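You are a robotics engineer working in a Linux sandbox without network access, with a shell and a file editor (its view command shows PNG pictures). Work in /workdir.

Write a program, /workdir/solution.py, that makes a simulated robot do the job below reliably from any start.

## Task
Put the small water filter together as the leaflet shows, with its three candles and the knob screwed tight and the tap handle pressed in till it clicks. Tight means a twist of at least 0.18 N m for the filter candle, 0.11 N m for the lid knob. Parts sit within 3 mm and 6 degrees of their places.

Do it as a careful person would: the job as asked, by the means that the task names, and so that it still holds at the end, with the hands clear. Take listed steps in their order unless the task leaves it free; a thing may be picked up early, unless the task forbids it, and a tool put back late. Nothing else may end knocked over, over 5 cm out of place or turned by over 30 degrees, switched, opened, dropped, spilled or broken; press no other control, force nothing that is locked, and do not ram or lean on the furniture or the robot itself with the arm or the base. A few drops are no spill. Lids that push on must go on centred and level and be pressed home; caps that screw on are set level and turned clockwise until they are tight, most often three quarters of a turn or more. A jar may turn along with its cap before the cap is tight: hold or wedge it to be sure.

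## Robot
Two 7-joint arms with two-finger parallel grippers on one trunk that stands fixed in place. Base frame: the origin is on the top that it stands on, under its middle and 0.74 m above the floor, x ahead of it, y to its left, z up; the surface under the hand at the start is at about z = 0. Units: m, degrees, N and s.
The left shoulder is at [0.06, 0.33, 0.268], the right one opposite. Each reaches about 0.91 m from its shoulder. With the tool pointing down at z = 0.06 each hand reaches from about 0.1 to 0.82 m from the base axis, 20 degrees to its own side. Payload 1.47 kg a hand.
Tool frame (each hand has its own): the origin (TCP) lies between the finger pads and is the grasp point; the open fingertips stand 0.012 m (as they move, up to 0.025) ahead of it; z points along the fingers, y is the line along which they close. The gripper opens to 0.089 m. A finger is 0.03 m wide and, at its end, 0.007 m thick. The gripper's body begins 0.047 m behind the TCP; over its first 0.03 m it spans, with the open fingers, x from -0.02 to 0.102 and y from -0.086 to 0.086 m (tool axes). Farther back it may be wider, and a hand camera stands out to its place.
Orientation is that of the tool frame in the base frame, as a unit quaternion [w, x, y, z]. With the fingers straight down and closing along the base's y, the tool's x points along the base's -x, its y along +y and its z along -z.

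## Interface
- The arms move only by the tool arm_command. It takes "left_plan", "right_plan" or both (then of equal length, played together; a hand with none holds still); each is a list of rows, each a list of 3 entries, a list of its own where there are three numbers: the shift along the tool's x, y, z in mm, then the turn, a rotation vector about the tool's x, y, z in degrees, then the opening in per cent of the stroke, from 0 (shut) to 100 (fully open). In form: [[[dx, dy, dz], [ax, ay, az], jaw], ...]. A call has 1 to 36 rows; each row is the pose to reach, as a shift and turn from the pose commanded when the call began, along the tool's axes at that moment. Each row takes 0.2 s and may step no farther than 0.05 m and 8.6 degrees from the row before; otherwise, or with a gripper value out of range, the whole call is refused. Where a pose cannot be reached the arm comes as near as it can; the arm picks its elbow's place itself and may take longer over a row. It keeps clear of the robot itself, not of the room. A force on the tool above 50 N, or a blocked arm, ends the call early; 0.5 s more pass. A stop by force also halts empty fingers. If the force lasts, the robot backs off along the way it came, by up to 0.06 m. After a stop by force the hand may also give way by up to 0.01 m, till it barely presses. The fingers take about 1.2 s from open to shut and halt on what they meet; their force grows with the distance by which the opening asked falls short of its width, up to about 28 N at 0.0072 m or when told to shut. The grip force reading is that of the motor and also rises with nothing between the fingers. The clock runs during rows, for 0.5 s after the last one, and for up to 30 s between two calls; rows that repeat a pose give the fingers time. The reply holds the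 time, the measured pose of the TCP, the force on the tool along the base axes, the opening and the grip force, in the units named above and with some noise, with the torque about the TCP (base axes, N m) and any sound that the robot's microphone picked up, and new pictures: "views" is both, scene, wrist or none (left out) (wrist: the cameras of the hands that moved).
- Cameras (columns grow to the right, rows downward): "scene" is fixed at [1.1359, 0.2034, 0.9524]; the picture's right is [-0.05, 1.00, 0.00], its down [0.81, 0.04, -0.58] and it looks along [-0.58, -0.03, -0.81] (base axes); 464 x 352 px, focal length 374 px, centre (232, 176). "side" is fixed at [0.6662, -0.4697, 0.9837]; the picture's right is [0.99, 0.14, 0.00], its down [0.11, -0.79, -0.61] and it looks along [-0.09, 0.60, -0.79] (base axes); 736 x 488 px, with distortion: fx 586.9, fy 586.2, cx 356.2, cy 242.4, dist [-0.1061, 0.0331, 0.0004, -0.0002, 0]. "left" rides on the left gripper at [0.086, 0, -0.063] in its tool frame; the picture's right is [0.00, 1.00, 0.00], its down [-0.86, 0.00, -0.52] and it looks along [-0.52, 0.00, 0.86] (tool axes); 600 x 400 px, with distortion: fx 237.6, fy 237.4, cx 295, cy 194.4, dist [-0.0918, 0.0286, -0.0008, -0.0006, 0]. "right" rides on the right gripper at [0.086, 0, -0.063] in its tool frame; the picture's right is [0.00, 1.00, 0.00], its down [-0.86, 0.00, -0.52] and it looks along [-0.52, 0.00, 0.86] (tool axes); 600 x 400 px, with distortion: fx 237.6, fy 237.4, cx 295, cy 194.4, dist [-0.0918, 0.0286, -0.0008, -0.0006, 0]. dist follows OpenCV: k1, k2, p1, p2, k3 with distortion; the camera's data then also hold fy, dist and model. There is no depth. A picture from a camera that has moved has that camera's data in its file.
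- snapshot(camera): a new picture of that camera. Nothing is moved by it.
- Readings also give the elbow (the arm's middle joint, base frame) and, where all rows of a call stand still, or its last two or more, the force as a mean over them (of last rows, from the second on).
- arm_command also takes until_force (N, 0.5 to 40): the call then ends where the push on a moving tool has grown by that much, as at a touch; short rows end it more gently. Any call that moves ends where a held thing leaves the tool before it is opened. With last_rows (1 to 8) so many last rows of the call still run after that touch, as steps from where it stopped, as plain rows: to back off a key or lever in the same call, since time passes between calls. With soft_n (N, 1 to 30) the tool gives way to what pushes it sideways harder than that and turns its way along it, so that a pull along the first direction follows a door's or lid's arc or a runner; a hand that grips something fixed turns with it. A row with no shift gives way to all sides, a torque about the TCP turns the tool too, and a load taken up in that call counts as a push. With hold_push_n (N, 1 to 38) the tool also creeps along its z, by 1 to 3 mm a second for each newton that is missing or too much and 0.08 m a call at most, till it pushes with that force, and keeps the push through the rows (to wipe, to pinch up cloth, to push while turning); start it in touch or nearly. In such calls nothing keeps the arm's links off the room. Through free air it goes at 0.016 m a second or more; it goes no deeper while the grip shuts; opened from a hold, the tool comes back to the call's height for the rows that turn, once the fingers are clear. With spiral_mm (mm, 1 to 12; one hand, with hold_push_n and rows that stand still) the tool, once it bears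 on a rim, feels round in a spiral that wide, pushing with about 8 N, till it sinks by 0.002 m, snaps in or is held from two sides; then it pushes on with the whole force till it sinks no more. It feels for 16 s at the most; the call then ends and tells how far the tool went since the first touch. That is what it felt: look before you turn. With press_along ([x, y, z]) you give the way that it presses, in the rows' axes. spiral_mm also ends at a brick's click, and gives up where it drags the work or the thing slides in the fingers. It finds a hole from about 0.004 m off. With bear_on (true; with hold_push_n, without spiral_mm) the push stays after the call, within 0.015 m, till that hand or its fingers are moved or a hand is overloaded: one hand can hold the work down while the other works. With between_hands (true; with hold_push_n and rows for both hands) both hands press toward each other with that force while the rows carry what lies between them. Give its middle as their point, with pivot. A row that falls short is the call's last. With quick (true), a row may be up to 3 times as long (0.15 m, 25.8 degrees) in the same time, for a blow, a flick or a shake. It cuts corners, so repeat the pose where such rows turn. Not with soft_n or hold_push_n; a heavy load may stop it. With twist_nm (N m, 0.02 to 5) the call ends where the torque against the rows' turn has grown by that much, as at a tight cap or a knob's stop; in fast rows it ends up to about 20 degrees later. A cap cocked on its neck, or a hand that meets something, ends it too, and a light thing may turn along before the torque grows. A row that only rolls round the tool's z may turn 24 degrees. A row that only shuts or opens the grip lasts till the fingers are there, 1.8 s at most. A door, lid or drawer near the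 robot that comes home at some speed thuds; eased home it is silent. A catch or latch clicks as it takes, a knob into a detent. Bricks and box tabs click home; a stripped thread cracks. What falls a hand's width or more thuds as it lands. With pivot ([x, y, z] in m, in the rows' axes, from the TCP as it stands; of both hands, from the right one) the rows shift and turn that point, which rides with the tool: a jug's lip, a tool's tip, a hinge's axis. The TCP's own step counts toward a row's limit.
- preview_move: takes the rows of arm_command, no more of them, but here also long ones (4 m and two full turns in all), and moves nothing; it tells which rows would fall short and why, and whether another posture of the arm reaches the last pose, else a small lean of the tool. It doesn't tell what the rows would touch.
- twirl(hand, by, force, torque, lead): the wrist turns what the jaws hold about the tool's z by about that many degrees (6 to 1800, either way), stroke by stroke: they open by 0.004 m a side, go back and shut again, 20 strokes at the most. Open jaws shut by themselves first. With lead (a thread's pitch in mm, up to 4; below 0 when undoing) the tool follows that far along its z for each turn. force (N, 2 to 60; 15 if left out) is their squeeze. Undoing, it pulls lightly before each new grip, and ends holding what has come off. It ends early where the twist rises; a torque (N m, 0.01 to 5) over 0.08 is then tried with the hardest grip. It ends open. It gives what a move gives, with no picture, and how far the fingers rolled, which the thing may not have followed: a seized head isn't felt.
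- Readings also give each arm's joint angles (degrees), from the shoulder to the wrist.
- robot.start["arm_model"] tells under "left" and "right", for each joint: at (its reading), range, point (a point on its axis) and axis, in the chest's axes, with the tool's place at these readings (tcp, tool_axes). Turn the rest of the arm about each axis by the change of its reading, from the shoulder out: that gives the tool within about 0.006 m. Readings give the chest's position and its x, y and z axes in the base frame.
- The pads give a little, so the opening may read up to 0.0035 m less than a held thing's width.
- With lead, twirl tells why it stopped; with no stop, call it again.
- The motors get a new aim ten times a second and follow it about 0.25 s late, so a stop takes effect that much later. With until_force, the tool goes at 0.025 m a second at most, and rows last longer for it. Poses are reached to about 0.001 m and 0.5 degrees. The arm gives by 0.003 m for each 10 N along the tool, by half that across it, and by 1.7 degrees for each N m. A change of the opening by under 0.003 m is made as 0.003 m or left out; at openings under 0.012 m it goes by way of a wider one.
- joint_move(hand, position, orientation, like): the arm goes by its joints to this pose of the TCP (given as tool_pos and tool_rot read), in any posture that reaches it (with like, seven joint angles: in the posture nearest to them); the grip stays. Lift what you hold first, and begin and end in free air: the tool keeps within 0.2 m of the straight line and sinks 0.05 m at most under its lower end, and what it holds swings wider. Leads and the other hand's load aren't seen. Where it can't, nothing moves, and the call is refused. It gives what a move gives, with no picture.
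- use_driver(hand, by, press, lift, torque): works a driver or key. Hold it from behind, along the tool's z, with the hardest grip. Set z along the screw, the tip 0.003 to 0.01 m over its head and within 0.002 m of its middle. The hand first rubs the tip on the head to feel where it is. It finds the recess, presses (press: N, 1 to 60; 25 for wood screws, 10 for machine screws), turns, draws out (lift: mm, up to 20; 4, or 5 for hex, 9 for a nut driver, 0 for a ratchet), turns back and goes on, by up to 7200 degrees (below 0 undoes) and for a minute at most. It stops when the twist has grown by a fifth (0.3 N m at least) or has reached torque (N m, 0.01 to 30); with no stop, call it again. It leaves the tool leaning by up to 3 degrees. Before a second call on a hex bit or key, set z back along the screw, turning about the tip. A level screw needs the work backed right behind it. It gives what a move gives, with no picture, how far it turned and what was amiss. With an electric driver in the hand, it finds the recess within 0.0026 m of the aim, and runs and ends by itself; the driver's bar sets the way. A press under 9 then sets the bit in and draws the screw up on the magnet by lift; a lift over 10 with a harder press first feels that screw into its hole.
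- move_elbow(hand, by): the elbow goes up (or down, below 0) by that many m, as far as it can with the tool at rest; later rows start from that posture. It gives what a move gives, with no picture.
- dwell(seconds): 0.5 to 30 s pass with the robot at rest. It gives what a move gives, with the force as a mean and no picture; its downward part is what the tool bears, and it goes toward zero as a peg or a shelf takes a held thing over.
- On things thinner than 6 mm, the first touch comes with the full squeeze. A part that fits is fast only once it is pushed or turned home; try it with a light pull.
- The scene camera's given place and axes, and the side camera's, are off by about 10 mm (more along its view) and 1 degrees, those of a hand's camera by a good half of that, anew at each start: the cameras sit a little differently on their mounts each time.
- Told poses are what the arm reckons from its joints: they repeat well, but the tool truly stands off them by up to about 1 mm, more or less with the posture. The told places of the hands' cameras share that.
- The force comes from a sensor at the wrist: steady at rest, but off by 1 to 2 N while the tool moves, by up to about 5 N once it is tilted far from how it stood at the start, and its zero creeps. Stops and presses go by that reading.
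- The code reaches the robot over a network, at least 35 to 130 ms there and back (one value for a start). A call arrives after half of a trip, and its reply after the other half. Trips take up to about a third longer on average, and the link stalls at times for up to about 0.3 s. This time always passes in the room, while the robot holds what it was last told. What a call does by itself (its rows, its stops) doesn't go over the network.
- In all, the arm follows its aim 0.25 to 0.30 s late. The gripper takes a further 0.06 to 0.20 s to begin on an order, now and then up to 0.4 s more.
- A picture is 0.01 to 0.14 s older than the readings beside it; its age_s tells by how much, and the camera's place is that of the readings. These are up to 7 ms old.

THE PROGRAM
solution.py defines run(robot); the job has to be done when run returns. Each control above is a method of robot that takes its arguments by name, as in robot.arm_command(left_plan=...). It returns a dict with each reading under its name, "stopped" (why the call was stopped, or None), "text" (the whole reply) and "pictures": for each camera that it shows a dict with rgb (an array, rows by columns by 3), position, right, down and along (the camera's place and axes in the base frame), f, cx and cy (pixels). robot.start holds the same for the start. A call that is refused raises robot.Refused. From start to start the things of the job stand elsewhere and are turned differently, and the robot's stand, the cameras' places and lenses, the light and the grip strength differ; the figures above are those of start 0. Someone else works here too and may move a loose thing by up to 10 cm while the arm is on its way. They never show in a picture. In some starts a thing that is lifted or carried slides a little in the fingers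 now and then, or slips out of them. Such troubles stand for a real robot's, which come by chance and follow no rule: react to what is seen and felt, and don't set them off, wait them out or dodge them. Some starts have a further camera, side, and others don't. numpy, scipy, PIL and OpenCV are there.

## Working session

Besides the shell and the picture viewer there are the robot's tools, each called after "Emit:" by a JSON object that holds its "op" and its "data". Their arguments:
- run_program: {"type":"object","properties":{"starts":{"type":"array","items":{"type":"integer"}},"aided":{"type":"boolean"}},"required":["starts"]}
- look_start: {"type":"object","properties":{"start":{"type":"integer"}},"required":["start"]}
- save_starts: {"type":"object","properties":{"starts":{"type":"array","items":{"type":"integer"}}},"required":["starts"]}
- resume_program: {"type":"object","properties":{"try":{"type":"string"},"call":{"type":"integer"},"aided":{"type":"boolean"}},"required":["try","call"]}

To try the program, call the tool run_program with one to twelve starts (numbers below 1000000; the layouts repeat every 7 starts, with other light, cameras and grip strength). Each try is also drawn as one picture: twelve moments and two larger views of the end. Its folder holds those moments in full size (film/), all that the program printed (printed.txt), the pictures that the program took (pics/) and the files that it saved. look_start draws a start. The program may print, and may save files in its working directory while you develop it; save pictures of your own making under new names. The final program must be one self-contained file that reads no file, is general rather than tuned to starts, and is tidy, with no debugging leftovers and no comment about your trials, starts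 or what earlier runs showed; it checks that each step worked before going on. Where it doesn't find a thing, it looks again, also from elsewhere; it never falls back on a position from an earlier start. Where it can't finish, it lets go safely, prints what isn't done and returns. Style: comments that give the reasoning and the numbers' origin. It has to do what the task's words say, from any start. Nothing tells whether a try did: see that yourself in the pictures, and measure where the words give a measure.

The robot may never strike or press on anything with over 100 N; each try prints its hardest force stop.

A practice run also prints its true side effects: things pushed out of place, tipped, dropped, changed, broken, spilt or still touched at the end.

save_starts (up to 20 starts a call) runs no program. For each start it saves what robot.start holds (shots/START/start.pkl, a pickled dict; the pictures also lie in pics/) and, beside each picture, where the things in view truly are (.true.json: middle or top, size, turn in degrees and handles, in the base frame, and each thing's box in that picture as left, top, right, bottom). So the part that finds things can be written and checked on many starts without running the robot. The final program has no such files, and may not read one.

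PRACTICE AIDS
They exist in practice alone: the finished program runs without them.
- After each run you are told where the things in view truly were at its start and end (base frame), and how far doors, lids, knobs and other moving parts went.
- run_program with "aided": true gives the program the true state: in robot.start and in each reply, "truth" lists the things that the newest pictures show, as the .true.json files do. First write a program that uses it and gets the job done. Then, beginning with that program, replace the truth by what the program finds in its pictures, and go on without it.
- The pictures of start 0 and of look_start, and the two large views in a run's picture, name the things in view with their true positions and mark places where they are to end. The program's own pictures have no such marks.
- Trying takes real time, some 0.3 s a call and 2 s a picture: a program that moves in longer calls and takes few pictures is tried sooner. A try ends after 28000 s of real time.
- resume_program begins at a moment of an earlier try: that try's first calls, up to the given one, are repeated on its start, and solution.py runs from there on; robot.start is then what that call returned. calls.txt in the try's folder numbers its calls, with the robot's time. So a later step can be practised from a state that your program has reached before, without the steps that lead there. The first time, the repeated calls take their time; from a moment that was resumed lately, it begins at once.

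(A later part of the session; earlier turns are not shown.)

Emit:
{"op": "run_program", "data": {"starts": [42,43,44,45,46,47,48], "aided": true}}

```text
start 42: the program ran to its end; ended at 948 s after 625 calls; force stops 0; side effects: none; picture: runs/042_start42/film.png
truly, at the start (base frame, m): small filter tank middle [0.443, 0.085, 0.068], turned 53.0 degrees; mineral cartridge middle [0.588, 0.43, 0.049], turned 140.0 degrees; candle plate middle [0.619, 0.286, 0.017], turned 135.0 degrees; candle seal middle [0.594, -0.023, 0.004], turned 19.0 degrees; candle seal middle [0.598, 0.112, 0.004], turned -60.0 degrees; candle seal middle [0.654, 0.0, 0.004], turned 139.0 degrees; large gasket middle [0.177, 0.011, 0.029], turned -53.0 degrees; upper chamber middle [0.35, -0.079, 0.058], turned -53.0 degrees; strainer middle [0.177, 0.011, 0.012], turned -53.0 degrees; small filter lid middle [0.756, 0.162, 0.022], turned -137.0 degrees; tap handle middle [0.514, 0.242, 0.018], turned -60.0 degrees; filter candle middle [0.633, 0.504, 0.043], turned 162.0 degrees; filter candle middle [0.686, 0.452, 0.043], turned 159.0 degrees; filter candle middle [0.45, 0.276, 0.043], turned -55.0 degrees; lid knob middle [0.562, 0.202, 0.011], turned -45.0 degrees; water filter leaflet middle [0.4, 0.522, 0.133], turned 55.0 degrees
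truly, at the end (base frame, m): small filter tank middle [0.442, 0.084, 0.068], turned 52.0 degrees; mineral cartridge middle [0.419, 0.101, 0.073], turned 85.0 degrees; candle plate middle [0.42, 0.101, 0.144], turned 54.0 degrees; candle seal middle [0.594, -0.023, 0.004], turned 19.0 degrees; candle seal middle [0.598, 0.112, 0.004], turned -60.0 degrees; candle seal middle [0.654, 0.0, 0.004], turned 139.0 degrees; large gasket middle [0.177, 0.011, 0.029], turned -53.0 degrees; upper chamber middle [0.35, -0.079, 0.058], turned -53.0 degrees; strainer middle [0.177, 0.011, 0.012], turned -53.0 degrees; small filter lid middle [0.756, 0.162, 0.022], turned -137.0 degrees; tap handle middle [0.512, 0.029, 0.064], turned 50.0 degrees; filter candle middle [0.633, 0.504, 0.043], turned 162.0 degrees; filter candle middle [0.686, 0.452, 0.043], turned 159.0 degrees; filter candle middle [0.45, 0.276, 0.043], turned -55.0 degrees; lid knob middle [0.562, 0.202, 0.011], turned -45.0 degrees
#0 plan [0, 1, 2, 3]
#102 the tap handle: own drop of the handle from 86
#237 the tap handle: own drop of the handle from 63
#532 the cartridge: own drop of the cartridge from 56
#621 The filter is put together.
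end at 625 947.9 real 892

start 43: the program ran to its end; ended at 1022 s after 628 calls; force stops 0; side effects: none; picture: runs/042_start43/film.png
truly, at the start (base frame, m): small filter tank middle [0.424, 0.05, 0.068], turned 65.0 degrees; mineral cartridge middle [0.633, 0.467, 0.049], turned 148.0 degrees; candle plate middle [0.619, 0.286, 0.017], turned 135.0 degrees; candle seal middle [0.648, -0.002, 0.004], turned 18.0 degrees; candle seal middle [0.583, 0.133, 0.004], turned -44.0 degrees; candle seal middle [0.604, 0.065, 0.004], turned 164.0 degrees; large gasket middle [0.137, 0.055, 0.029], turned -43.0 degrees; upper chamber middle [0.296, -0.12, 0.058], turned -11.0 degrees; strainer middle [0.137, 0.055, 0.012], turned -43.0 degrees; small filter lid middle [0.729, 0.157, 0.022], turned -135.0 degrees; tap handle middle [0.508, 0.162, 0.018], turned -30.0 degrees; filter candle middle [0.759, 0.415, 0.043], turned 119.0 degrees; filter candle middle [0.712, 0.356, 0.043], turned 112.0 degrees; filter candle middle [0.455, 0.23, 0.043], turned -42.0 degrees; lid knob middle [0.562, 0.202, 0.011], turned -45.0 degrees; water filter leaflet middle [0.405, 0.482, 0.133], turned 46.0 degrees
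truly, at the end (base frame, m): small filter tank middle [0.424, 0.05, 0.068], turned 65.0 degrees; mineral cartridge middle [0.633, 0.467, 0.049], turned 148.0 degrees; candle plate middle [0.619, 0.286, 0.017], turned 135.0 degrees; candle seal middle [0.648, -0.002, 0.004], turned 18.0 degrees; candle seal middle [0.583, 0.133, 0.004], turned -44.0 degrees; candle seal middle [0.604, 0.065, 0.004], turned 164.0 degrees; large gasket middle [0.137, 0.055, 0.029], turned -43.0 degrees; upper chamber middle [0.296, -0.12, 0.058], turned -11.0 degrees; strainer middle [0.137, 0.055, 0.012], turned -43.0 degrees; small filter lid middle [0.729, 0.157, 0.022], turned -135.0 degrees; tap handle middle [0.505, 0.013, 0.065], turned -124.0 degrees; filter candle middle [0.759, 0.415, 0.043], turned 119.0 degrees; filter candle middle [0.712, 0.356, 0.043], turned 112.0 degrees; filter candle middle [0.455, 0.23, 0.043], turned -42.0 degrees; lid knob middle [0.562, 0.202, 0.011], turned -45.0 degrees
#0 plan [0, 1, 2, 3]
#102 the tap handle: own drop of the handle from 55
#332 the tap handle: own drop of the handle from 30
#393 the tap handle: the handle stands askew in the tap
#440 the tap handle: the tank is not seen where it should be
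#486 the tap handle: the tank is not seen where it should be
#532 the tap handle: the tank is not seen where it should be
#578 the tap handle: the tank is not seen where it should be
#624 the tap handle: the tank is not seen where it should be
#624 Not done: the tap handle, the cartridge, the candle plate
end at 628 1021.7 real 981

start 44: the program ran to its end; ended at 700 s after 466 calls; force stops 0; side effects: none; picture: runs/042_start44/film.png
truly, at the start (base frame, m): small filter tank middle [0.418, 0.039, 0.068], turned 50.0 degrees; mineral cartridge middle [0.671, 0.511, 0.049], turned 157.0 degrees; candle plate middle [0.619, 0.286, 0.017], turned 135.0 degrees; candle seal middle [0.667, 0.045, 0.004], turned 41.0 degrees; candle seal middle [0.602, -0.013, 0.004], turned -25.0 degrees; candle seal middle [0.612, 0.094, 0.004], turned 125.0 degrees; large gasket middle [0.163, 0.091, 0.029], turned -18.0 degrees; upper chamber middle [0.274, -0.117, 0.058], turned -38.0 degrees; strainer middle [0.163, 0.091, 0.012], turned -18.0 degrees; small filter lid middle [0.748, 0.156, 0.022], turned -136.0 degrees; tap handle middle [0.492, 0.141, 0.018], turned -34.0 degrees; filter candle middle [0.756, 0.391, 0.043], turned 128.0 degrees; filter candle middle [0.607, 0.437, 0.043], turned 122.0 degrees; filter candle middle [0.466, 0.204, 0.043], turned -74.0 degrees; lid knob middle [0.562, 0.202, 0.011], turned -45.0 degrees; water filter leaflet middle [0.383, 0.479, 0.133], turned 51.0 degrees
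truly, at the end (base frame, m): small filter tank middle [0.418, 0.039, 0.068], turned 50.0 degrees; mineral cartridge middle [0.671, 0.511, 0.049], turned 157.0 degrees; candle plate middle [0.395, 0.058, 0.144], turned 51.0 degrees; candle seal middle [0.39, 0.023, 0.143], turned -23.0 degrees; candle seal middle [0.427, 0.072, 0.143], turned 30.0 degrees; candle seal middle [0.366, 0.081, 0.143], turned -53.0 degrees; large gasket middle [0.163, 0.091, 0.029], turned -18.0 degrees; upper chamber middle [0.274, -0.117, 0.058], turned -38.0 degrees; strainer middle [0.163, 0.091, 0.012], turned -18.0 degrees; small filter lid middle [0.748, 0.156, 0.022], turned -136.0 degrees; tap handle middle [0.492, 0.141, 0.018], turned -34.0 degrees; filter candle middle [0.756, 0.391, 0.043], turned 128.0 degrees; filter candle middle [0.428, 0.071, 0.195], turned 45.0 degrees; filter candle middle [0.441, 0.188, 0.02], turned -11.0 degrees; lid knob middle [0.562, 0.202, 0.011], turned -45.0 degrees
#0 plan [0, 3, 4, 5, 6, 7]
#182 seal 2: own drop of the seal from 54
#287 seal 3: own drop of the seal from 101
#388 candle 1: own drop of the candle from 70
#462 The filter is put together.
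end at 466 700.0 real 679

start 45: the program ran to its end; ended at 963 s after 619 calls; force stops 0; side effects: none; picture: runs/042_start45/film.png
truly, at the start (base frame, m): small filter tank middle [0.457, 0.075, 0.068], turned 57.0 degrees; mineral cartridge middle [0.64, 0.508, 0.049], turned 141.0 degrees; candle plate middle [0.603, 0.305, 0.017], turned 134.0 degrees; candle seal middle [0.637, 0.03, 0.004], turned 25.0 degrees; candle seal middle [0.616, 0.149, 0.004], turned -45.0 degrees; candle seal middle [0.647, 0.111, 0.004], turned 134.0 degrees; large gasket middle [0.221, 0.029, 0.029], turned -25.0 degrees; upper chamber middle [0.386, -0.156, 0.058], turned -55.0 degrees; strainer middle [0.221, 0.029, 0.012], turned -25.0 degrees; small filter lid middle [0.736, 0.191, 0.022], turned -130.0 degrees; tap handle middle [0.561, 0.195, 0.018], turned -59.0 degrees; filter candle middle [0.57, 0.446, 0.043], turned 156.0 degrees; filter candle middle [0.721, 0.36, 0.043], turned 161.0 degrees; filter candle middle [0.431, 0.273, 0.043], turned -35.0 degrees; lid knob middle [0.509, 0.246, 0.011], turned -55.0 degrees; water filter leaflet middle [0.395, 0.513, 0.133], turned 50.0 degrees
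truly, at the end (base frame, m): small filter tank middle [0.457, 0.075, 0.068], turned 57.0 degrees; mineral cartridge middle [0.64, 0.508, 0.049], turned 141.0 degrees; candle plate middle [0.432, 0.091, 0.144], turned 61.0 degrees; candle seal middle [0.463, 0.11, 0.143], turned 99.0 degrees; candle seal middle [0.432, 0.056, 0.143], turned 113.0 degrees; candle seal middle [0.4, 0.11, 0.143], turned -53.0 degrees; large gasket middle [0.221, 0.029, 0.029], turned -25.0 degrees; upper chamber middle [0.386, -0.156, 0.058], turned -55.0 degrees; strainer middle [0.221, 0.029, 0.012], turned -25.0 degrees; small filter lid middle [0.736, 0.191, 0.022], turned -130.0 degrees; tap handle middle [0.561, 0.195, 0.018], turned -59.0 degrees; filter candle middle [0.463, 0.11, 0.195], turned 86.0 degrees; filter candle middle [0.721, 0.36, 0.043], turned 161.0 degrees; filter candle middle [0.464, 0.241, 0.02], turned 175.0 degrees; lid knob middle [0.509, 0.246, 0.011], turned -55.0 degrees
#0 plan [0, 3, 4, 5, 6, 7]
#135 seal 1: own drop of the seal from 54
#198 seal 1: the fingers met something beside the seal
#261 seal 1: the fingers met something beside the seal
#540 candle 1: own drop of the candle from 58
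#615 The filter is put together.
end at 619 963.1 real 968

start 46: the program ran to its end; ended at 1417 s after 876 calls; force stops 0; side effects: none; picture: runs/042_start46/film.png
truly, at the start (base frame, m): small filter tank middle [0.446, 0.065, 0.068], turned 51.0 degrees; mineral cartridge middle [0.584, 0.518, 0.049], turned 130.0 degrees; candle plate middle [0.617, 0.307, 0.017], turned 135.0 degrees; candle seal middle [0.645, -0.01, 0.004], turned 67.0 degrees; candle seal middle [0.575, 0.116, 0.004], turned -38.0 degrees; candle seal middle [0.692, 0.061, 0.004], turned 134.0 degrees; large gasket middle [0.198, -0.004, 0.029], turned -25.0 degrees; upper chamber middle [0.371, -0.105, 0.058], turned -46.0 degrees; strainer middle [0.198, -0.004, 0.012], turned -25.0 degrees; small filter lid middle [0.755, 0.172, 0.022], turned -149.0 degrees; tap handle middle [0.524, 0.165, 0.018], turned -45.0 degrees; filter candle middle [0.719, 0.362, 0.043], turned 139.0 degrees; filter candle middle [0.646, 0.461, 0.043], turned 153.0 degrees; filter candle middle [0.485, 0.245, 0.043], turned -74.0 degrees; lid knob middle [0.562, 0.202, 0.011], turned -45.0 degrees; water filter leaflet middle [0.379, 0.543, 0.133], turned 46.0 degrees
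truly, at the end (base frame, m): small filter tank middle [0.446, 0.066, 0.068], turned 51.0 degrees; mineral cartridge middle [0.584, 0.518, 0.049], turned 130.0 degrees; candle plate middle [0.424, 0.085, 0.144], turned 52.0 degrees; candle seal middle [0.645, -0.01, 0.004], turned 67.0 degrees; candle seal middle [0.575, 0.116, 0.004], turned -38.0 degrees; candle seal middle [0.692, 0.061, 0.004], turned 134.0 degrees; large gasket middle [0.425, 0.086, 0.144], turned 64.0 degrees; upper chamber middle [0.423, 0.086, 0.206], turned 26.0 degrees; strainer middle [0.422, 0.086, 0.255], turned 65.0 degrees; small filter lid middle [0.421, 0.086, 0.281], turned -105.0 degrees; tap handle middle [0.524, 0.165, 0.018], turned -45.0 degrees; filter candle middle [0.719, 0.362, 0.043], turned 139.0 degrees; filter candle middle [0.646, 0.461, 0.043], turned 153.0 degrees; filter candle middle [0.485, 0.245, 0.043], turned -74.0 degrees; lid knob middle [0.409, 0.07, 0.292], turned 147.0 degrees
#0 plan [0, 3, 11, 12, 13, 14, 15]
#151 the candle plate: the plate does not go into its seat
#352 the strainer: own drop of the strainer from 67
#414 the lid: own drop of the lid from 76
#474 the knob: own drop of the knob from 55
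#529 the knob: the fingers did not close on the knob as they should
#586 the knob: the fingers did not close on the knob as they should
#643 the knob: the fingers did not close on the knob as they should
#699 the knob: the fingers did not close on the knob as they should
#757 the knob: the fingers did not close on the knob as they should
#814 the knob: the fingers did not close on the knob as they should
#871 the knob: the fingers did not close on the knob as they should
#871 Not done: the knob
end at 876 1416.5 real 1481

start 47: the program ran to its end; ended at 1134 s after 745 calls; force stops 0; side effects: filter2 knob on the floor; picture: runs/042_start47/film.png
truly, at the start (base frame, m): small filter tank middle [0.44, 0.051, 0.068], turned 68.0 degrees; mineral cartridge middle [0.644, 0.496, 0.049], turned 159.0 degrees; candle plate middle [0.619, 0.286, 0.017], turned 135.0 degrees; candle seal middle [0.614, 0.008, 0.004], turned 43.0 degrees; candle seal middle [0.598, 0.11, 0.004], turned -32.0 degrees; candle seal middle [0.647, -0.031, 0.004], turned 116.0 degrees; large gasket middle [0.137, 0.069, 0.029], turned -30.0 degrees; upper chamber middle [0.325, -0.125, 0.058], turned -49.0 degrees; strainer middle [0.137, 0.069, 0.012], turned -30.0 degrees; small filter lid middle [0.743, 0.141, 0.022], turned -135.0 degrees; tap handle middle [0.515, 0.169, 0.018], turned -58.0 degrees; filter candle middle [0.738, 0.442, 0.043], turned 130.0 degrees; filter candle middle [0.561, 0.418, 0.043], turned 160.0 degrees; filter candle middle [0.386, 0.255, 0.043], turned -78.0 degrees; lid knob middle [0.562, 0.202, 0.011], turned -45.0 degrees; water filter leaflet middle [0.402, 0.496, 0.133], turned 42.0 degrees
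truly, at the end (base frame, m): small filter tank middle [0.44, 0.051, 0.068], turned 68.0 degrees; mineral cartridge middle [0.644, 0.496, 0.049], turned 159.0 degrees; candle plate middle [0.414, 0.062, 0.144], turned 70.0 degrees; candle seal middle [0.614, 0.008, 0.004], turned 43.0 degrees; candle seal middle [0.598, 0.11, 0.004], turned -32.0 degrees; candle seal middle [0.647, -0.031, 0.004], turned 116.0 degrees; large gasket middle [0.413, 0.064, 0.144], turned 41.0 degrees; upper chamber middle [0.413, 0.062, 0.206], turned -79.0 degrees; strainer middle [0.413, 0.063, 0.255], turned 64.0 degrees; small filter lid middle [0.413, 0.064, 0.281], turned -101.0 degrees; tap handle middle [0.515, 0.169, 0.018], turned -58.0 degrees; filter candle middle [0.738, 0.442, 0.043], turned 130.0 degrees; filter candle middle [0.561, 0.418, 0.043], turned 160.0 degrees; filter candle middle [0.386, 0.255, 0.043], turned -78.0 degrees; lid knob middle [0.463, -0.527, -0.723], turned -164.0 degrees
#0 plan [0, 3, 11, 12, 13, 14, 15]
#94 the candle plate: stopped in row 4 (left hand): the held thing left the tool
#284 the strainer: own drop of the strainer from 62
#345 the lid: own drop of the lid from 62
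#405 the knob: own drop of the knob from 109
#453 the knob: the knob is neither on the table nor on the filter
#502 the knob: the knob is neither on the table nor on the filter
#550 the knob: the knob is neither on the table nor on the filter
#598 the knob: the knob is neither on the table nor on the filter
#646 the knob: the knob is neither on the table nor on the filter
#694 the knob: the knob is neither on the table nor on the filter
#742 the knob: the knob is neither on the table nor on the filter
#742 Not done: the knob
end at 745 1133.5 real 1095

start 48: the program ran to its end; ended at 1039 s after 667 calls; force stops 0; side effects: filter2 knob on the floor; picture: runs/042_start48/film.png
truly, at the start (base frame, m): small filter tank middle [0.396, 0.016, 0.068], turned 70.0 degrees; mineral cartridge middle [0.551, 0.414, 0.049], turned 148.0 degrees; candle plate middle [0.583, 0.251, 0.017], turned 135.0 degrees; candle seal middle [0.602, -0.034, 0.004], turned 20.0 degrees; candle seal middle [0.532, 0.097, 0.004], turned -82.0 degrees; candle seal middle [0.658, 0.006, 0.004], turned 130.0 degrees; large gasket middle [0.147, 0.087, 0.029], turned -43.0 degrees; upper chamber middle [0.235, -0.134, 0.058], turned -45.0 degrees; strainer middle [0.147, 0.087, 0.012], turned -43.0 degrees; small filter lid middle [0.696, 0.125, 0.022], turned -131.0 degrees; tap handle middle [0.475, 0.136, 0.018], turned -49.0 degrees; filter candle middle [0.688, 0.428, 0.043], turned 139.0 degrees; filter candle middle [0.632, 0.362, 0.043], turned 127.0 degrees; filter candle middle [0.449, 0.208, 0.043], turned -35.0 degrees; lid knob middle [0.527, 0.166, 0.011], turned -45.0 degrees; water filter leaflet middle [0.371, 0.51, 0.133], turned 57.0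 degrees
truly, at the end (base frame, m): small filter tank middle [0.396, 0.016, 0.068], turned 70.0 degrees; mineral cartridge middle [0.551, 0.414, 0.049], turned 148.0 degrees; candle plate middle [0.37, 0.026, 0.144], turned 72.0 degrees; candle seal middle [0.602, -0.034, 0.004], turned 20.0 degrees; candle seal middle [0.532, 0.097, 0.004], turned -82.0 degrees; candle seal middle [0.658, 0.006, 0.004], turned 130.0 degrees; large gasket middle [0.37, 0.027, 0.144], turned 42.0 degrees; upper chamber middle [0.371, 0.027, 0.206], turned 44.0 degrees; strainer middle [0.371, 0.026, 0.255], turned 44.0 degrees; small filter lid middle [0.37, 0.025, 0.281], turned -95.0 degrees; tap handle middle [0.475, 0.136, 0.018], turned -49.0 degrees; filter candle middle [0.688, 0.428, 0.043], turned 139.0 degrees; filter candle middle [0.632, 0.362, 0.043], turned 127.0 degrees; filter candle middle [0.449, 0.208, 0.043], turned -35.0 degrees; lid knob middle [1.246, 1.097, -0.724], turned -114.0 degrees
#0 plan [0, 3, 11, 12, 13, 14, 15]
#205 the strainer: own drop of the strainer from 62
#265 the lid: own drop of the lid from 64
#326 the knob: own drop of the knob from 23
#375 the knob: the knob is neither on the table nor on the filter
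#424 the knob: the knob is neither on the table nor on the filter
#472 the knob: the knob is neither on the table nor on the filter
#520 the knob: the knob is neither on the table nor on the filter
#568 the knob: the knob is neither on the table nor on the filter
#616 the knob: the knob is neither on the table nor on the filter
#664 the knob: the knob is neither on the table nor on the filter
#664 Not done: the knob
end at 667 1038.9 real 986
```

```bash
cd /workdir; ls; ls runs | tail -20; wc -l src/*; cat dev/mk.sh dev/final.sh dev/h.sh
```

```text
dev
pics
runs
shots
solution.py
src
start0
tmp
038_start30
038_start31
038_start32
038_start33
038_start34
038_start35
038_start36
038_start37
038_start38
038_start39
039_start104
040_start104
041_start104
042_start42
042_start43
042_start44
042_start45
042_start46
042_start47
042_start48
   278 src/a_core.py
   281 src/b_vision.py
   180 src/c2_fallen.py
   146 src/c_parts.py
   644 src/d_bench.py
   510 src/e_job.py
  2039 total
#!/bin/bash
# mk.sh [run step]: development build, optionally resuming at a step of an earlier run
cd /workdir
cat src/a_core.py src/b_vision.py src/c_parts.py src/c2_fallen.py src/d_bench.py src/e_job.py dev/harness.py > solution.py
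if [ -n "$1" ]; then echo "FROM=('$1',$2)" >> solution.py; python3 -c "import pickle;print('call',pickle.load(open('runs/$1/state%02d.pk'%$2,'rb'))['n'])"; else echo "FROM=None" >> solution.py; fi
python3 -m pyflakes solution.py 2>/dev/null | head; python3 -c "exec(open('solution.py').read())"
#!/bin/bash
# the finished program: the sources without the development hooks
cd /workdir
cat src/a_core.py src/b_vision.py src/c_parts.py src/c2_fallen.py src/d_bench.py src/e_job.py | grep -v '^ *\(LOG\|SNAP\)(' > ${1:-solution.py}
python3 -m pyflakes ${1:-solution.py} 2>&1 | head; python3 -c "exec(open('${1:-solution.py}').read())"; wc -l ${1:-solution.py}
#!/bin/bash
echo "== $1"; grep " aloft\|WHERE\|THINK\|PRINT\| righting\|set down\|seated\|filter moved\|seal seen\|gasket seen\|REFUSED" /workdir/runs/$1/log.txt | sed 's/  */ /g; s/ t[0-9]* / /; s/; the commanded.*//; s/\.[0-9]*\([] ]\)/\1/g' | awk '!/WHERE/ || ($0 ~ /WHERE/ && $0 !~ / [0-9][0-9]?\] tilt 0/)' | cut -c1-130 | head -${2:-30}
```

```bash
cd /workdir; cat src/a_core.py src/b_vision.py
```

```text
"""Put the small water filter together as its leaflet shows.

The leaflet's order: tap handle, cartridge, candle plate, three seals, three candles, gasket,
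upper chamber, strainer, lid, knob.

The left arm does the work, guided by its own hand camera, so that what it sees and what it touches
share the same errors. The right arm presses the tap handle in, and helps to stand a fallen part up.
Every step is checked by sight, feel or sound. After any trouble the hand is emptied, the table is
looked over anew and the step is repeated.
"""

import contextlib
import itertools
import math

import cv2
import numpy as np
from scipy import ndimage
from scipy.optimize import least_squares, minimize
from scipy.spatial.transform import Rotation

MM = 1e-3
UP = np.array([0.0, 0.0, 1.0])


class Trouble(Exception):
    """A step did not go as it should. The job looks again and repeats the step."""


class Unseen(Trouble):
    """A thing is not seen where it should be."""


# ---------------------------------------------------------------------------------------------
# Geometry. Lengths are in metres and angles in degrees, in the base frame.
# ---------------------------------------------------------------------------------------------

def unit(angle):
    return np.array([math.cos(math.radians(angle)), math.sin(math.radians(angle))])


def bearing(vector):
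    return math.degrees(math.atan2(vector[1], vector[0]))


def wrap(angle, period=360.0):
    return (angle + period / 2) % period - period / 2


def point(xy, z):
    return np.array([xy[0], xy[1], z], float)


def norm(vector):
    return float(np.linalg.norm(vector))


def turn(axis, angle):
    return Rotation.from_rotvec(np.radians(angle) * np.asarray(axis, float)).as_matrix()


def tool_axes(yaw, lean=0.0):
    """Fingers down and the camera's side toward yaw; lean tips the fingers toward that side."""
    c, s = unit(yaw)
    return np.array([[c, s, 0], [s, -c, 0], [0, 0, -1.0]]) @ turn([0, 1, 0], lean)


def leans(rot):
    return rot[2, 2] > -0.95


def erect(rot):
    """The upright hand with the same yaw, in place of one that leans far."""
    return tool_axes(bearing(rot[:, 1]) + 90) if leans(rot) else rot


def fingertip(opening):
    """How far the fingertips stand ahead of the TCP: they swing on links 55 mm long."""
    return math.sqrt(0.055 ** 2 - (opening / 2 - 0.0089) ** 2) - 0.030


# ---------------------------------------------------------------------------------------------
# The arms
# ---------------------------------------------------------------------------------------------

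STROKE = 0.0888         # the gripper's full opening
SHOULDER_Z = 0.268
UPPER_ARM = (0.293, 0.0525)     # along the link and across it, from robot.start["arm_model"]
FOREARM = (0.3425, 0.0775)
HAND = (0.246, 0.076)           # from the wrist to the TCP, along the tool and across it
ROLL_LIMIT = 168.0      # the last joint ends at 175 degrees; driven past it, the elbow swings out
# Balls that enclose the hand, the wrist with its motor to either side, and the forearm: see Arm.posture.
LINK_RADII = np.array([0.05, 0.055, 0.065, 0.06, 0.055, 0.055, 0.055, 0.055, 0.08, 0.08])


class Posture:
    """angles: of the joints. spare: how much reach is left. links: points along the hand and the forearm."""

    def __init__(self, angles, spare, links):
        self.angles, self.spare, self.links, self.roll = angles, spare, links, angles[6]
        self.possible = spare > 0.012 and abs(self.roll) < ROLL_LIMIT and angles[3] < 172 and -85 < angles[5] < 165


class Arm:
    """One arm. Its elbow is kept up, in the upright plane through shoulder and hand."""

    def __init__(self, robot, side, readings):
        self.robot, self.side, self.readings = robot, side, readings
        self.sign = 1 if side == "right" else -1
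        self.shoulder = np.array(robot.start["arm_model"][side]["point"][0][:2])
        self.jaw = self.opening
        self.goal = (self.pos, self.rot)

    def read(self, name):
        return self.readings[f"{self.side}_{name}"]

    @property
    def pos(self):
        return np.array(self.read("tool_pos"), float)

    @property
    def rot(self):
        w, x, y, z = self.read("tool_rot")
        return Rotation.from_quat([x, y, z, w]).as_matrix()

    @property
    def yaw(self):
        return wrap(bearing(self.rot[:, 1]) + 90)

    @property
    def opening(self):
        return self.read("opening")

    @property
    def force(self):
        return np.array(self.read("force"), float)

    @property
    def moment(self):
        return np.array(self.read("moment"), float)

    @property
    def roll_left(self):
        """How far the wrist can still roll clockwise."""
        return ROLL_LIMIT - self.sign * self.read("joint angles")[6]

    def holds(self, width, play=2.5 * MM):
        """Whether the fingers have stopped on something that wide. The pads give a little."""
        return abs(self.opening - width) < play and self.opening > self.jaw + 0.6 * MM

    def outward(self, xy):
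        return bearing(np.asarray(xy)[:2] - self.shoulder)

    def posture(self, pos, rot):
        """The elbow-up posture for a pose.

        The wrist lies somewhere on a circle round the tool's axis. It is where the wrist's hinge
        comes square to the forearm, with the forearm rolled least."""
        fingers = rot[:, 2]
        behind = pos - HAND[0] * fingers
        first = np.cross(fingers, point(unit(self.outward(behind) + 90), 0))
        around = np.radians(np.arange(-180, 180, 3))[:, None]
        offset = (np.cos(around) * first + np.sin(around) * np.cross(fingers, first)) / norm(first)
        wrist, hinge = behind - HAND[1] * offset, np.cross(offset, fingers)
        (x, y), rise = (wrist[:, :2] - self.shoulder).T, wrist[:, 2] - SHOULDER_Z
        swing, out = np.arctan2(y, x), np.hypot(x, y)
        a, b, span = norm(UPPER_ARM), norm(FOREARM), np.hypot(out, rise)
        d, bend_a, bend_b = np.clip(span, 0.1, a + b - 1e-4), *np.radians([bearing(UPPER_ARM), bearing(FOREARM)])
        lift = np.arctan2(out, rise) - np.arccos((a * a + d * d - b * b) / (2 * a * d)) - bend_a
        elbow = np.arccos((a * a + b * b - d * d) / (2 * a * b)) - bend_a - bend_b
        forearm = np.stack([np.sin(elbow - lift) * np.cos(swing), np.sin(elbow - lift) * np.sin(swing), -np.cos(elbow - lift)], 1)
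        level = np.stack([-np.sin(swing), np.cos(swing), 0 * swing], 1)
        twist = np.arctan2((np.cross(level, hinge) * forearm).sum(1), (level * hinge).sum(1))
        k = np.argmin(3 * abs((forearm * hinge).sum(1)) + abs(twist))
        pitch = math.atan2(forearm[k] @ offset[k], forearm[k] @ fingers)
        roll = math.atan2(-offset[k] @ rot[:, 1], offset[k] @ rot[:, 0])
        angles = np.degrees([self.sign * swing[k], lift[k], 0, math.pi - elbow[k], self.sign * twist[k], pitch, self.sign * roll])
        links = [pos - back * fingers for back in (0.13, 0.19, 0.25)] + [(behind + wrist[k]) / 2]
        links += [wrist[k] - back * forearm[k] + side * hinge[k] for back in (0, 0.08) for side in (-0.045, 0.045)]
        links += [wrist[k] - back * forearm[k] for back in (0.16, 0.24)]
        return Posture(angles, a + b - span[k], np.array(links))

    def within_reach(self, pos, rot):
        """The same place, drawn in toward the shoulder as far as the arm's length asks."""
        pos = np.array(pos, float)
        while self.posture(pos, rot).spare < 0.015:
            pos[:2] -= 0.005 * unit(self.outward(pos))
        return pos

    def call(self, name, **args):
        reply = getattr(self.robot, name)(**args)
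        self.readings.update(reply)
        if reply.get("heard"):
            self.readings["sounds"].append(reply["heard"])
        return reply

    def play(self, rows, **options):
        """Send (shift in m, turn in degrees) rows in the tool's axes; return why they stopped."""
        plan = [[(np.asarray(shift) / MM).tolist(), np.asarray(rotation, float).tolist(),
                 min(100.0, 100 * self.jaw / STROKE)] for shift, rotation in rows]
        stopped = self.call("arm_command", **{self.side + "_plan": plan}, views="none", **options)["stopped"]
        if stopped and "as was asked" not in stopped and "amount asked" not in stopped and "it sank" not in stopped:
            raise Trouble(stopped)
        return stopped

    def move(self, pos, rot=None, jaw=None, share=1.0, **options):
        """A straight line, or that share of it. It starts from the measured pose, so that tracking errors don't add up."""
        self.goal = (np.array(pos, float), self.goal[1] if rot is None else rot)
        self.jaw = self.jaw if jaw is None else jaw
        shift = share * self.rot.T @ (self.goal[0] - self.pos)
        rotation = share * Rotation.from_matrix(self.rot.T @ self.goal[1]).as_rotvec(degrees=True)
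        count = min(36, max(1, math.ceil(max(norm(shift) / 0.035, norm(rotation) / 7))))
        return self.play([(shift * k / count, rotation * k / count) for k in range(1, count + 1)], **options)

    def to_height(self, z, **options):
        return self.move(point(self.goal[0], z), **options)

    def settle(self):
        """Joint friction leaves the tool up to a millimetre off: measure at rest and correct."""
        self.call("dwell", seconds=0.5)
        for _ in range(2):
            tilt = Rotation.from_matrix(self.rot.T @ self.goal[1]).as_rotvec(degrees=True)
            if norm(self.goal[0] - self.pos) < 0.4 * MM and norm(tilt[:2]) < 0.3:
                break
            self.move(self.goal[0])
        if norm(self.goal[0] - self.pos) > 3 * MM or (self.rot * self.goal[1]).sum() < 1 + 2 * math.cos(math.radians(3)):
            raise Trouble("the hand does not get to its place")

    def travel(self, pos, rot, bound_for=None):
        """By the joints, into the posture that suits the place it is bound for after that.

        Between two elbow-up postures the hand stays level and arches upward."""
        x, y, z, w = Rotation.from_matrix(rot).as_quat()
        self.goal = (np.array(pos, float), rot)
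        stopped = self.call("joint_move", hand=self.side, position=self.goal[0].tolist(),
                            orientation=[float(v) for v in (w, x, y, z)],
                            like=self.posture(pos if bound_for is None else bound_for, rot).angles.tolist())["stopped"]
        if stopped:
            raise Trouble(stopped)

    def grip(self, width):
        self.jaw = width
        self.play([(np.zeros(3), np.zeros(3))])

    def press(self, force):
        """Creep straight down until the tool bears with that force."""
        self.play([(np.zeros(3), np.zeros(3))] * 3, hold_push_n=force, press_along=(-self.rot[2]).tolist())

    def sink(self, force):
        """Press on for as long as the tool keeps sinking."""
        for _ in range(5):
            before = self.pos[2]
            self.press(force)
            if before - self.pos[2] < 0.7 * MM or self.force[2] > force - 1.5:
                break

    def ease(self):
        """Take the load off. Under a press the arm gives by about 0.5 mm a newton."""
        self.play([(self.rot[2] * 0.5 * MM * max(0.0, self.force[2] - 1), np.zeros(3))])

    def bear(self, force):
        """Change the downward push to that force by position, so that the arm stays stiff.

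        A pressing arm also shoves outward; drawing in by 0.15 mm a newton and giving way to what
        is left over keeps the push upright."""
        more = force - self.force[2]
        aside = 0.2 * self.force[:2] - 0.12 * more * unit(self.outward(self.pos))
        self.play([(self.rot.T @ point(aside, -0.5 * more) * MM, np.zeros(3))] * 2)

    def roll(self, angle, step, about=None, **options):
        """Turn clockwise, seen from above, about the upright line through the TCP or another point."""
        count, down = math.ceil(abs(angle) / step), -self.rot[2]
        arm = np.zeros(3) if about is None else self.rot.T @ (self.pos - about)
        if about is None:
            down = np.array([0.0, 0.0, 1.0])    # only a pure roll may take long steps
        angles = angle * np.arange(1, count + 1) / count
        self.goal = (self.goal[0], turn(UP, -angle) @ self.goal[1])
        return self.play([(turn(down, a) @ arm - arm, a * down) for a in angles], **options)


# ---------------------------------------------------------------------------------------------
# Pictures of the left hand camera
# ---------------------------------------------------------------------------------------------

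CAMERA_AT = (0.086, 0.063)      # ahead of the TCP along the tool's x, and above it
FINGER_ROW = 225                # below this picture row the fingers may be in view


class Eye:
    """What has to be learnt about the camera: its true mounting, and the table's colour in it."""

    def __init__(self, picture, arm):
        # The pictures' told places lie some 2 mm off those that the told tool poses imply. It is the
        # tool that has to meet the things, so the camera is placed from the tool's pose.
        self.place = arm.rot.T @ (picture["position"] - arm.pos)
        self.axes = Rotation.from_matrix(arm.rot.T @ np.stack([picture[k] for k in ("right", "down", "along")], 1)).as_matrix()
        self.mount = np.zeros(6)    # shift along the camera's own axes, and turn about them in radians
        self.table = np.ones(3)

    def learn_table(self, pictures):
        """The table is the one large surface that is greener than it is red."""
        pixels = np.concatenate([cv2.blur(p["rgb"], (5, 5))[:FINGER_ROW:4, ::4].reshape(-1, 3) for p in pictures])
        pixels = pixels[pixels[:, 1] > 40].astype(float)
        redness = np.log((pixels[:, 0] + 3) / (pixels[:, 1] + 3))
        split = np.percentile(redness, [15, 85]).mean()
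        self.table = np.median(pixels[redness < split], axis=0)


def ramp(value, low, high):
    return np.clip((value - low) / (high - low), 0, 1)


class View:
    """One picture, with layers that tell its colours apart, measured against the table's colour."""

    def __init__(self, picture, eye):
        self.picture, self.eye = picture, eye
        self.tool_pos, self.tool_rot = picture["tool"]
        rgb = cv2.GaussianBlur(picture["rgb"].astype(np.float32), (0, 0), 0.8)
        r, g, b = np.moveaxis((rgb + 3) / (eye.table + 3).astype(np.float32), -1, 0)
        red, blue, light = np.log(r / g), np.log(b / g), np.log(g)
        # Against the table, grey things have a log red of 0.2 and black ones a log light of -1.5;
        # seals have a red of 1.2; hard blue plastic has a blue of 0.55, the clear chamber one of 0.08.
        plain = ramp(red, 0.7, 0.5) * ramp(blue, 0.35, 0.25)
        black = ramp(light, -0.9, -1.2) * plain
        tint = ramp(blue - red, 0.05, 0.11) * ramp(blue, 0.35, 0.25)
        grey = ramp(red, 0.06, 0.12) * plain
        self.layers = {
            "table": ramp(red, 0.12, 0.06) * ramp(blue - red, 0.11, 0.05) * (1 - black),
            "grey": np.maximum(grey, black), "pale": grey * (1 - black), "black": black, "tint": tint,
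            "dull": np.maximum(grey, ramp(light, -0.7, -1.0) * plain), "red": ramp(red, 0.5, 0.8), "blue": ramp(blue, 0.25, 0.4),
            "spot": grey * ramp(light - cv2.blur(light, (25, 25)), 0.1, 0.25),
            # Edges are traced in layers that mix linearly, so that blur doesn't move them.
            # "warm" and "cold" vanish on the table whatever the shadows on it.
            "warm": (r - g) * 4, "cold": (b - r) * 3, "light": g, "dark": -g}

    @property
    def pos(self):
        return self.tool_pos + self.tool_rot @ (self.eye.place + self.eye.axes @ self.eye.mount[:3])

    @property
    def rot(self):
        return self.tool_rot @ self.eye.axes @ Rotation.from_rotvec(self.eye.mount[3:]).as_matrix()

    def project(self, points):
        p = self.picture
        q = (points - self.pos) @ self.rot
        depth = np.maximum(q[..., 2], 1e-3)
        x, y = np.clip(q[..., 0] / depth, -2, 2), np.clip(q[..., 1] / depth, -2, 2)
        k1, k2, p1, p2, k3 = p.get("dist", np.zeros(5))
        s = x * x + y * y
        gain = 1 + s * (k1 + s * (k2 + s * k3))
        return np.stack([p["cx"] + p["f"] * (x * gain + 2 * p1 * x * y + p2 * (s + 2 * x * x)),
                         p["cy"] + p.get("fy", p["f"]) * (y * gain + p1 * (s + 2 * y * y) + 2 * p2 * x * y)], -1)

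    def shows(self, pixels):
        u, v = pixels[..., 0], pixels[..., 1]
        return (u > 2) & (u < self.picture["rgb"].shape[1] - 3) & (v > 2) & (v < FINGER_ROW)

    def sample(self, layer, pixels):
        return ndimage.map_coordinates(self.layers[layer], [pixels[..., 1], pixels[..., 0]], order=1, mode="nearest")


# ---------------------------------------------------------------------------------------------
# Finding things roughly: all pictures are laid on level planes, where a thing's colours
# coincide only at its true place and height.
# ---------------------------------------------------------------------------------------------

CELL = 3 * MM
GRID = np.stack(np.meshgrid(np.arange(0.0, 0.95, CELL), np.arange(-0.45, 0.72, CELL), indexing="ij"), -1)


class Survey:
    def __init__(self, views):
        self.views, self.planes = views, {}

    def plane(self, layer, z):
        """The layer's weighted sum over all views on the plane at height z, and the weights."""
        if z not in self.planes:
            self.planes[z] = []
            for view in self.views:
                points = np.dstack([GRID, np.full(GRID.shape[:2], z)])
                pixels = view.project(points).astype(np.float32)
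                rays = points - view.pos
                steep = -rays[..., 2] / np.linalg.norm(rays, axis=-1)
                # Slanting looks count for little: in them tall things hide their neighbours.
                self.planes[z].append((pixels, (view.shows(pixels) * ramp(steep, 0.45, 1) ** 2).astype(np.float32)))
        total = sum(weight * cv2.remap(view.layers[layer], pixels, None, cv2.INTER_LINEAR)
                    for view, (pixels, weight) in zip(self.views, self.planes[z]))
        return total, sum(weight for _, weight in self.planes[z])

    def share(self, layer, inner, outer, z):
        """For every cell: how much of the ring around it, at height z, is of that colour."""
        steps = np.arange(-math.ceil(outer / CELL), math.ceil(outer / CELL) + 1) * CELL
        radius = np.hypot(*np.meshgrid(steps, steps))
        ring = ((radius >= inner) & (radius <= outer)).astype(np.float32)
        total, weight = (cv2.filter2D(m, -1, ring / ring.sum(), borderType=cv2.BORDER_CONSTANT)
                         for m in self.plane(layer, z))
        return total / (weight + 0.02)

    def score(self, marks, foot=0.0):
        """marks: (colour, inner radius, outer radius, height, share), lengths in mm.

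        The share is what to expect of that colour; one below 0 is what rules the place out."""
        return np.prod([np.clip(self.share(layer, inner * MM, outer * MM, foot + z * MM) / share + (share < 0), 0, 1)
                        for layer, inner, outer, z, share in marks], axis=0)


def cells_within(xy, radius):
    return np.linalg.norm(GRID - xy, axis=-1) < radius


def peak(score):
    """The best cell's score, and the middle of the cells around it that are nearly as good."""
    best = np.unravel_index(np.argmax(score), score.shape)
    weight = np.clip(score - 0.85 * score[best], 0, None) * cells_within(GRID[best], 0.012) + 1e-12
    return float(score[best]), (GRID * weight[..., None]).sum((0, 1)) / weight.sum()


# ---------------------------------------------------------------------------------------------
# Measuring things finely: known edges are traced in the pictures and the pose is fitted to them.
# A pose is x, y, z (of the thing's foot), its yaw, and its tilts about x and y.
# ---------------------------------------------------------------------------------------------

X, Y, Z, YAW, TILT_X, TILT_Y = range(6)


class Edge:
    """Points of an edge with level outward normals. The layer is higher inside than outside.

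    Where the wall below the edge faces the camera, the outline is that wall's foot, `wall` lower."""

    def __init__(self, points, normals, layer, wall=0.0):
        self.points, self.normals, self.layer, self.wall = np.array(points), np.array(normals), layer, wall


def circle(radius, z, layer, wall=0.0, centre=(0, 0), hole=False, arc=(0, 360)):
    """Lengths in mm. A hole's layer is higher outside its edge."""
    angles = np.radians(np.linspace(*arc, max(12, round(radius * (arc[1] - arc[0]) / 360 * 0.8)), endpoint=False))
    normals = np.stack([np.cos(angles), np.sin(angles), 0 * angles], 1)
    return Edge((point(centre, z) + radius * normals) * MM, -normals if hole else normals, layer,
                wall and wall * MM)


def polygon(corners, z, layer, wall=0.0, along=(0.25, 0.42, 0.58, 0.75)):
    corners = np.array(corners, float)
    sides = list(zip(corners, np.roll(corners, -1, axis=0)))
    return Edge([point(a + (b - a) * t, z) * MM for a, b in sides for t in along],
                [point(unit(bearing(b - a) - 90), 0) for a, b in sides for _ in along], layer, wall and wall * MM)


def pose_axes(pose):
    return turn([1, 0, 0], pose[TILT_X]) @ turn([0, 1, 0], pose[TILT_Y]) @ turn(UP, pose[YAW])


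def place(view, edge, pose):
    """The points of an edge that this view can see: in the thing's frame, in the room, and their normals."""
    axes = pose_axes(pose)
    points, normals = edge.points.copy(), edge.normals @ axes.T
    facing = ((view.pos - pose[:3] - points @ axes.T) * normals).sum(1) > 0
    if edge.wall is None:
        points, normals = points[~facing], normals[~facing]
    else:
        points[facing, 2] -= edge.wall
    return points, pose[:3] + points @ axes.T, normals


def contrast(views, outline, pose, shifts=np.zeros((1, 3))):
    """For each shift of the pose: how much the layers fall off across the outline."""
    total = np.zeros(len(shifts))
    for view in views:
        for edge in outline:
            _, world, normals = place(view, edge, pose)
            for gap in (1.2 * MM, 2.5 * MM):
                inner, outer = (view.project(world + shifts[:, None] + side * normals) for side in (-gap, gap))
                drop = np.clip(view.sample(edge.layer, inner) - view.sample(edge.layer, outer), -0.6, 0.6)
                total += (drop * view.shows(inner) * view.shows(outer)).sum(1) / max(len(world), len(edge.points) / 3)
    return total


def trace(view, edge, pose, reach):
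    """Where the edge truly runs in the picture, looking up to `reach` to either side of it.

    Returns the model's points, the pixels found for them, the metres along the normal that a
    step in the picture stands for, and how many points were in view."""
    points, world, normals = place(view, edge, pose)
    tangents = np.cross(pose_axes(pose)[:, 2], normals)
    step, span = 0.2 * MM, 5
    offsets = np.arange(-round(reach / step) - span, round(reach / step) + span + 1) * step
    strip = (world[:, None, None] + offsets[:, None, None] * normals[:, None, None]
             + np.array([-1, 0, 1])[:, None] * MM * tangents[:, None, None])
    pixels = view.project(strip)
    seen = view.shows(pixels).all((1, 2))
    profile = view.sample(edge.layer, pixels).mean(2)
    drop = profile[:, :-2 * span] - profile[:, 2 * span:]
    offsets = offsets[span:-span]
    best = np.argmax(drop * np.exp(-0.4 * (offsets / reach) ** 2), axis=1)
    rows = np.arange(len(best))
    found = seen & (best > 0) & (best < len(offsets) - 1) & (drop[rows, best] > 0.06)
    # The middle of the slope's top part is steadier than its highest sample.
    top = np.clip(drop - 0.6 * drop[rows, best][:, None], 0, None) * (abs(offsets - offsets[best][:, None]) < 1.5 * MM)
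    offset = (top * offsets).sum(1) / (top.sum(1) + 1e-9)
    at = view.project(world + offset[:, None] * normals)
    run = view.project(world + offset[:, None] * normals + MM * tangents) - at
    across = np.stack([run[:, 1], -run[:, 0]], 1)
    gauge = ((view.project(world + (offset[:, None] + MM) * normals) - at) * across).sum(1)
    return points[found], at[found], across[found] * (MM / gauge[found])[:, None], int(seen.sum())


def fit(views, things, free, reaches=(6, 3, 2), eye=None):
    """Fit the `free` entries of the poses of things = [(edges, pose)], and the eye's mounting if given.

    Returns the poses and, for each, the least share of any edge's points that lie on the model."""
    poses = np.array([pose for _, pose in things], float)
    edges = [(k, edge) for k, (outline, _) in enumerate(things) for edge in outline]
    free, scale = list(free), np.array([MM, MM, MM, 1, 1, 1])
    for reach in reaches:
        traces = [(n, k, view, *trace(view, edge, poses[k], reach * MM))
                  for n, (k, edge) in enumerate(edges) for view in views]
        first, mount = poses.copy(), eye and eye.mount.copy()

        def misses(x):
            # Blur and bevels make an edge seem a little wider or narrower all round: x[n] allows for it.
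            shifts = x[len(edges):len(edges) + len(things) * len(free)].reshape(len(things), -1)
            poses[:, free] = first[:, free] + shifts * scale[free]
            if eye:
                eye.mount = mount + x[-6:] * np.repeat([MM, 0.005], 3)
            frames = [pose_axes(pose).T for pose in poses]
            return [((view.project(poses[k, :3] + points @ frames[k]) - at) * gauge).sum(1) / MM + x[n]
                    for n, k, view, points, at, gauge, _ in traces]

        count = len(edges) + len(things) * len(free) + (6 if eye else 0)
        pull = np.where(np.arange(count) < len(edges), 2.0, 0.01)
        x = least_squares(lambda x: np.concatenate(misses(x) + [pull * x]), np.zeros(count),
                          loss="cauchy", f_scale=reach / 8, max_nfev=30).x
        result = misses(x)
    hits, seen = np.zeros(len(edges)), np.zeros(len(edges))
    for (n, *_, in_view), miss in zip(traces, result):
        hits[n] += (abs(miss) < 0.7).sum() * (abs(x[n]) < 2.2)
        seen[n] += in_view
    shares = hits / np.maximum(seen, 6)
    return poses, [min(s for (k, _), s in zip(edges, shares) if k == thing) for thing in range(len(things))]


def measure(views, outline, pose, free=(X, Y), slack=0.0, period=None):
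    """Fit one thing that may be `slack` off the given pose (twice that in height), and turned anyhow if a period is given."""
    pose = np.array(pose, float)
    steps = [np.arange(-far, far + MM, 2 * MM) if axis in free else [0] for axis, far in ((X, slack), (Y, slack), (Z, 2 * slack))]
    shifts = np.array([(x, y, z) for x in steps[X] for y in steps[Y] for z in steps[Z]])
    yaws = np.arange(0, period, 4) if period else [pose[YAW]]
    table = np.array([contrast(views, outline, [*pose[:3], yaw, *pose[4:]], shifts) for yaw in yaws])
    row, column = np.unravel_index(np.argmax(table), table.shape)
    pose[:3], pose[YAW] = pose[:3] + shifts[column], yaws[row]
    # The coarse search hardly tells a hexagon's corners from its flats: the fit is begun at other yaws too.
    fits = [fit(views, [(outline, pose + extra * np.eye(6)[YAW])], free, (4, 2.5))
            for extra in ((0, period / 3, -period / 3) if period else (0,))]
    poses, _ = max(fits, key=lambda found: found[1][0])
    poses, shares = fit(views, [(outline, poses[0])], free, (2, 2))
    return poses[0], shares[0]
```

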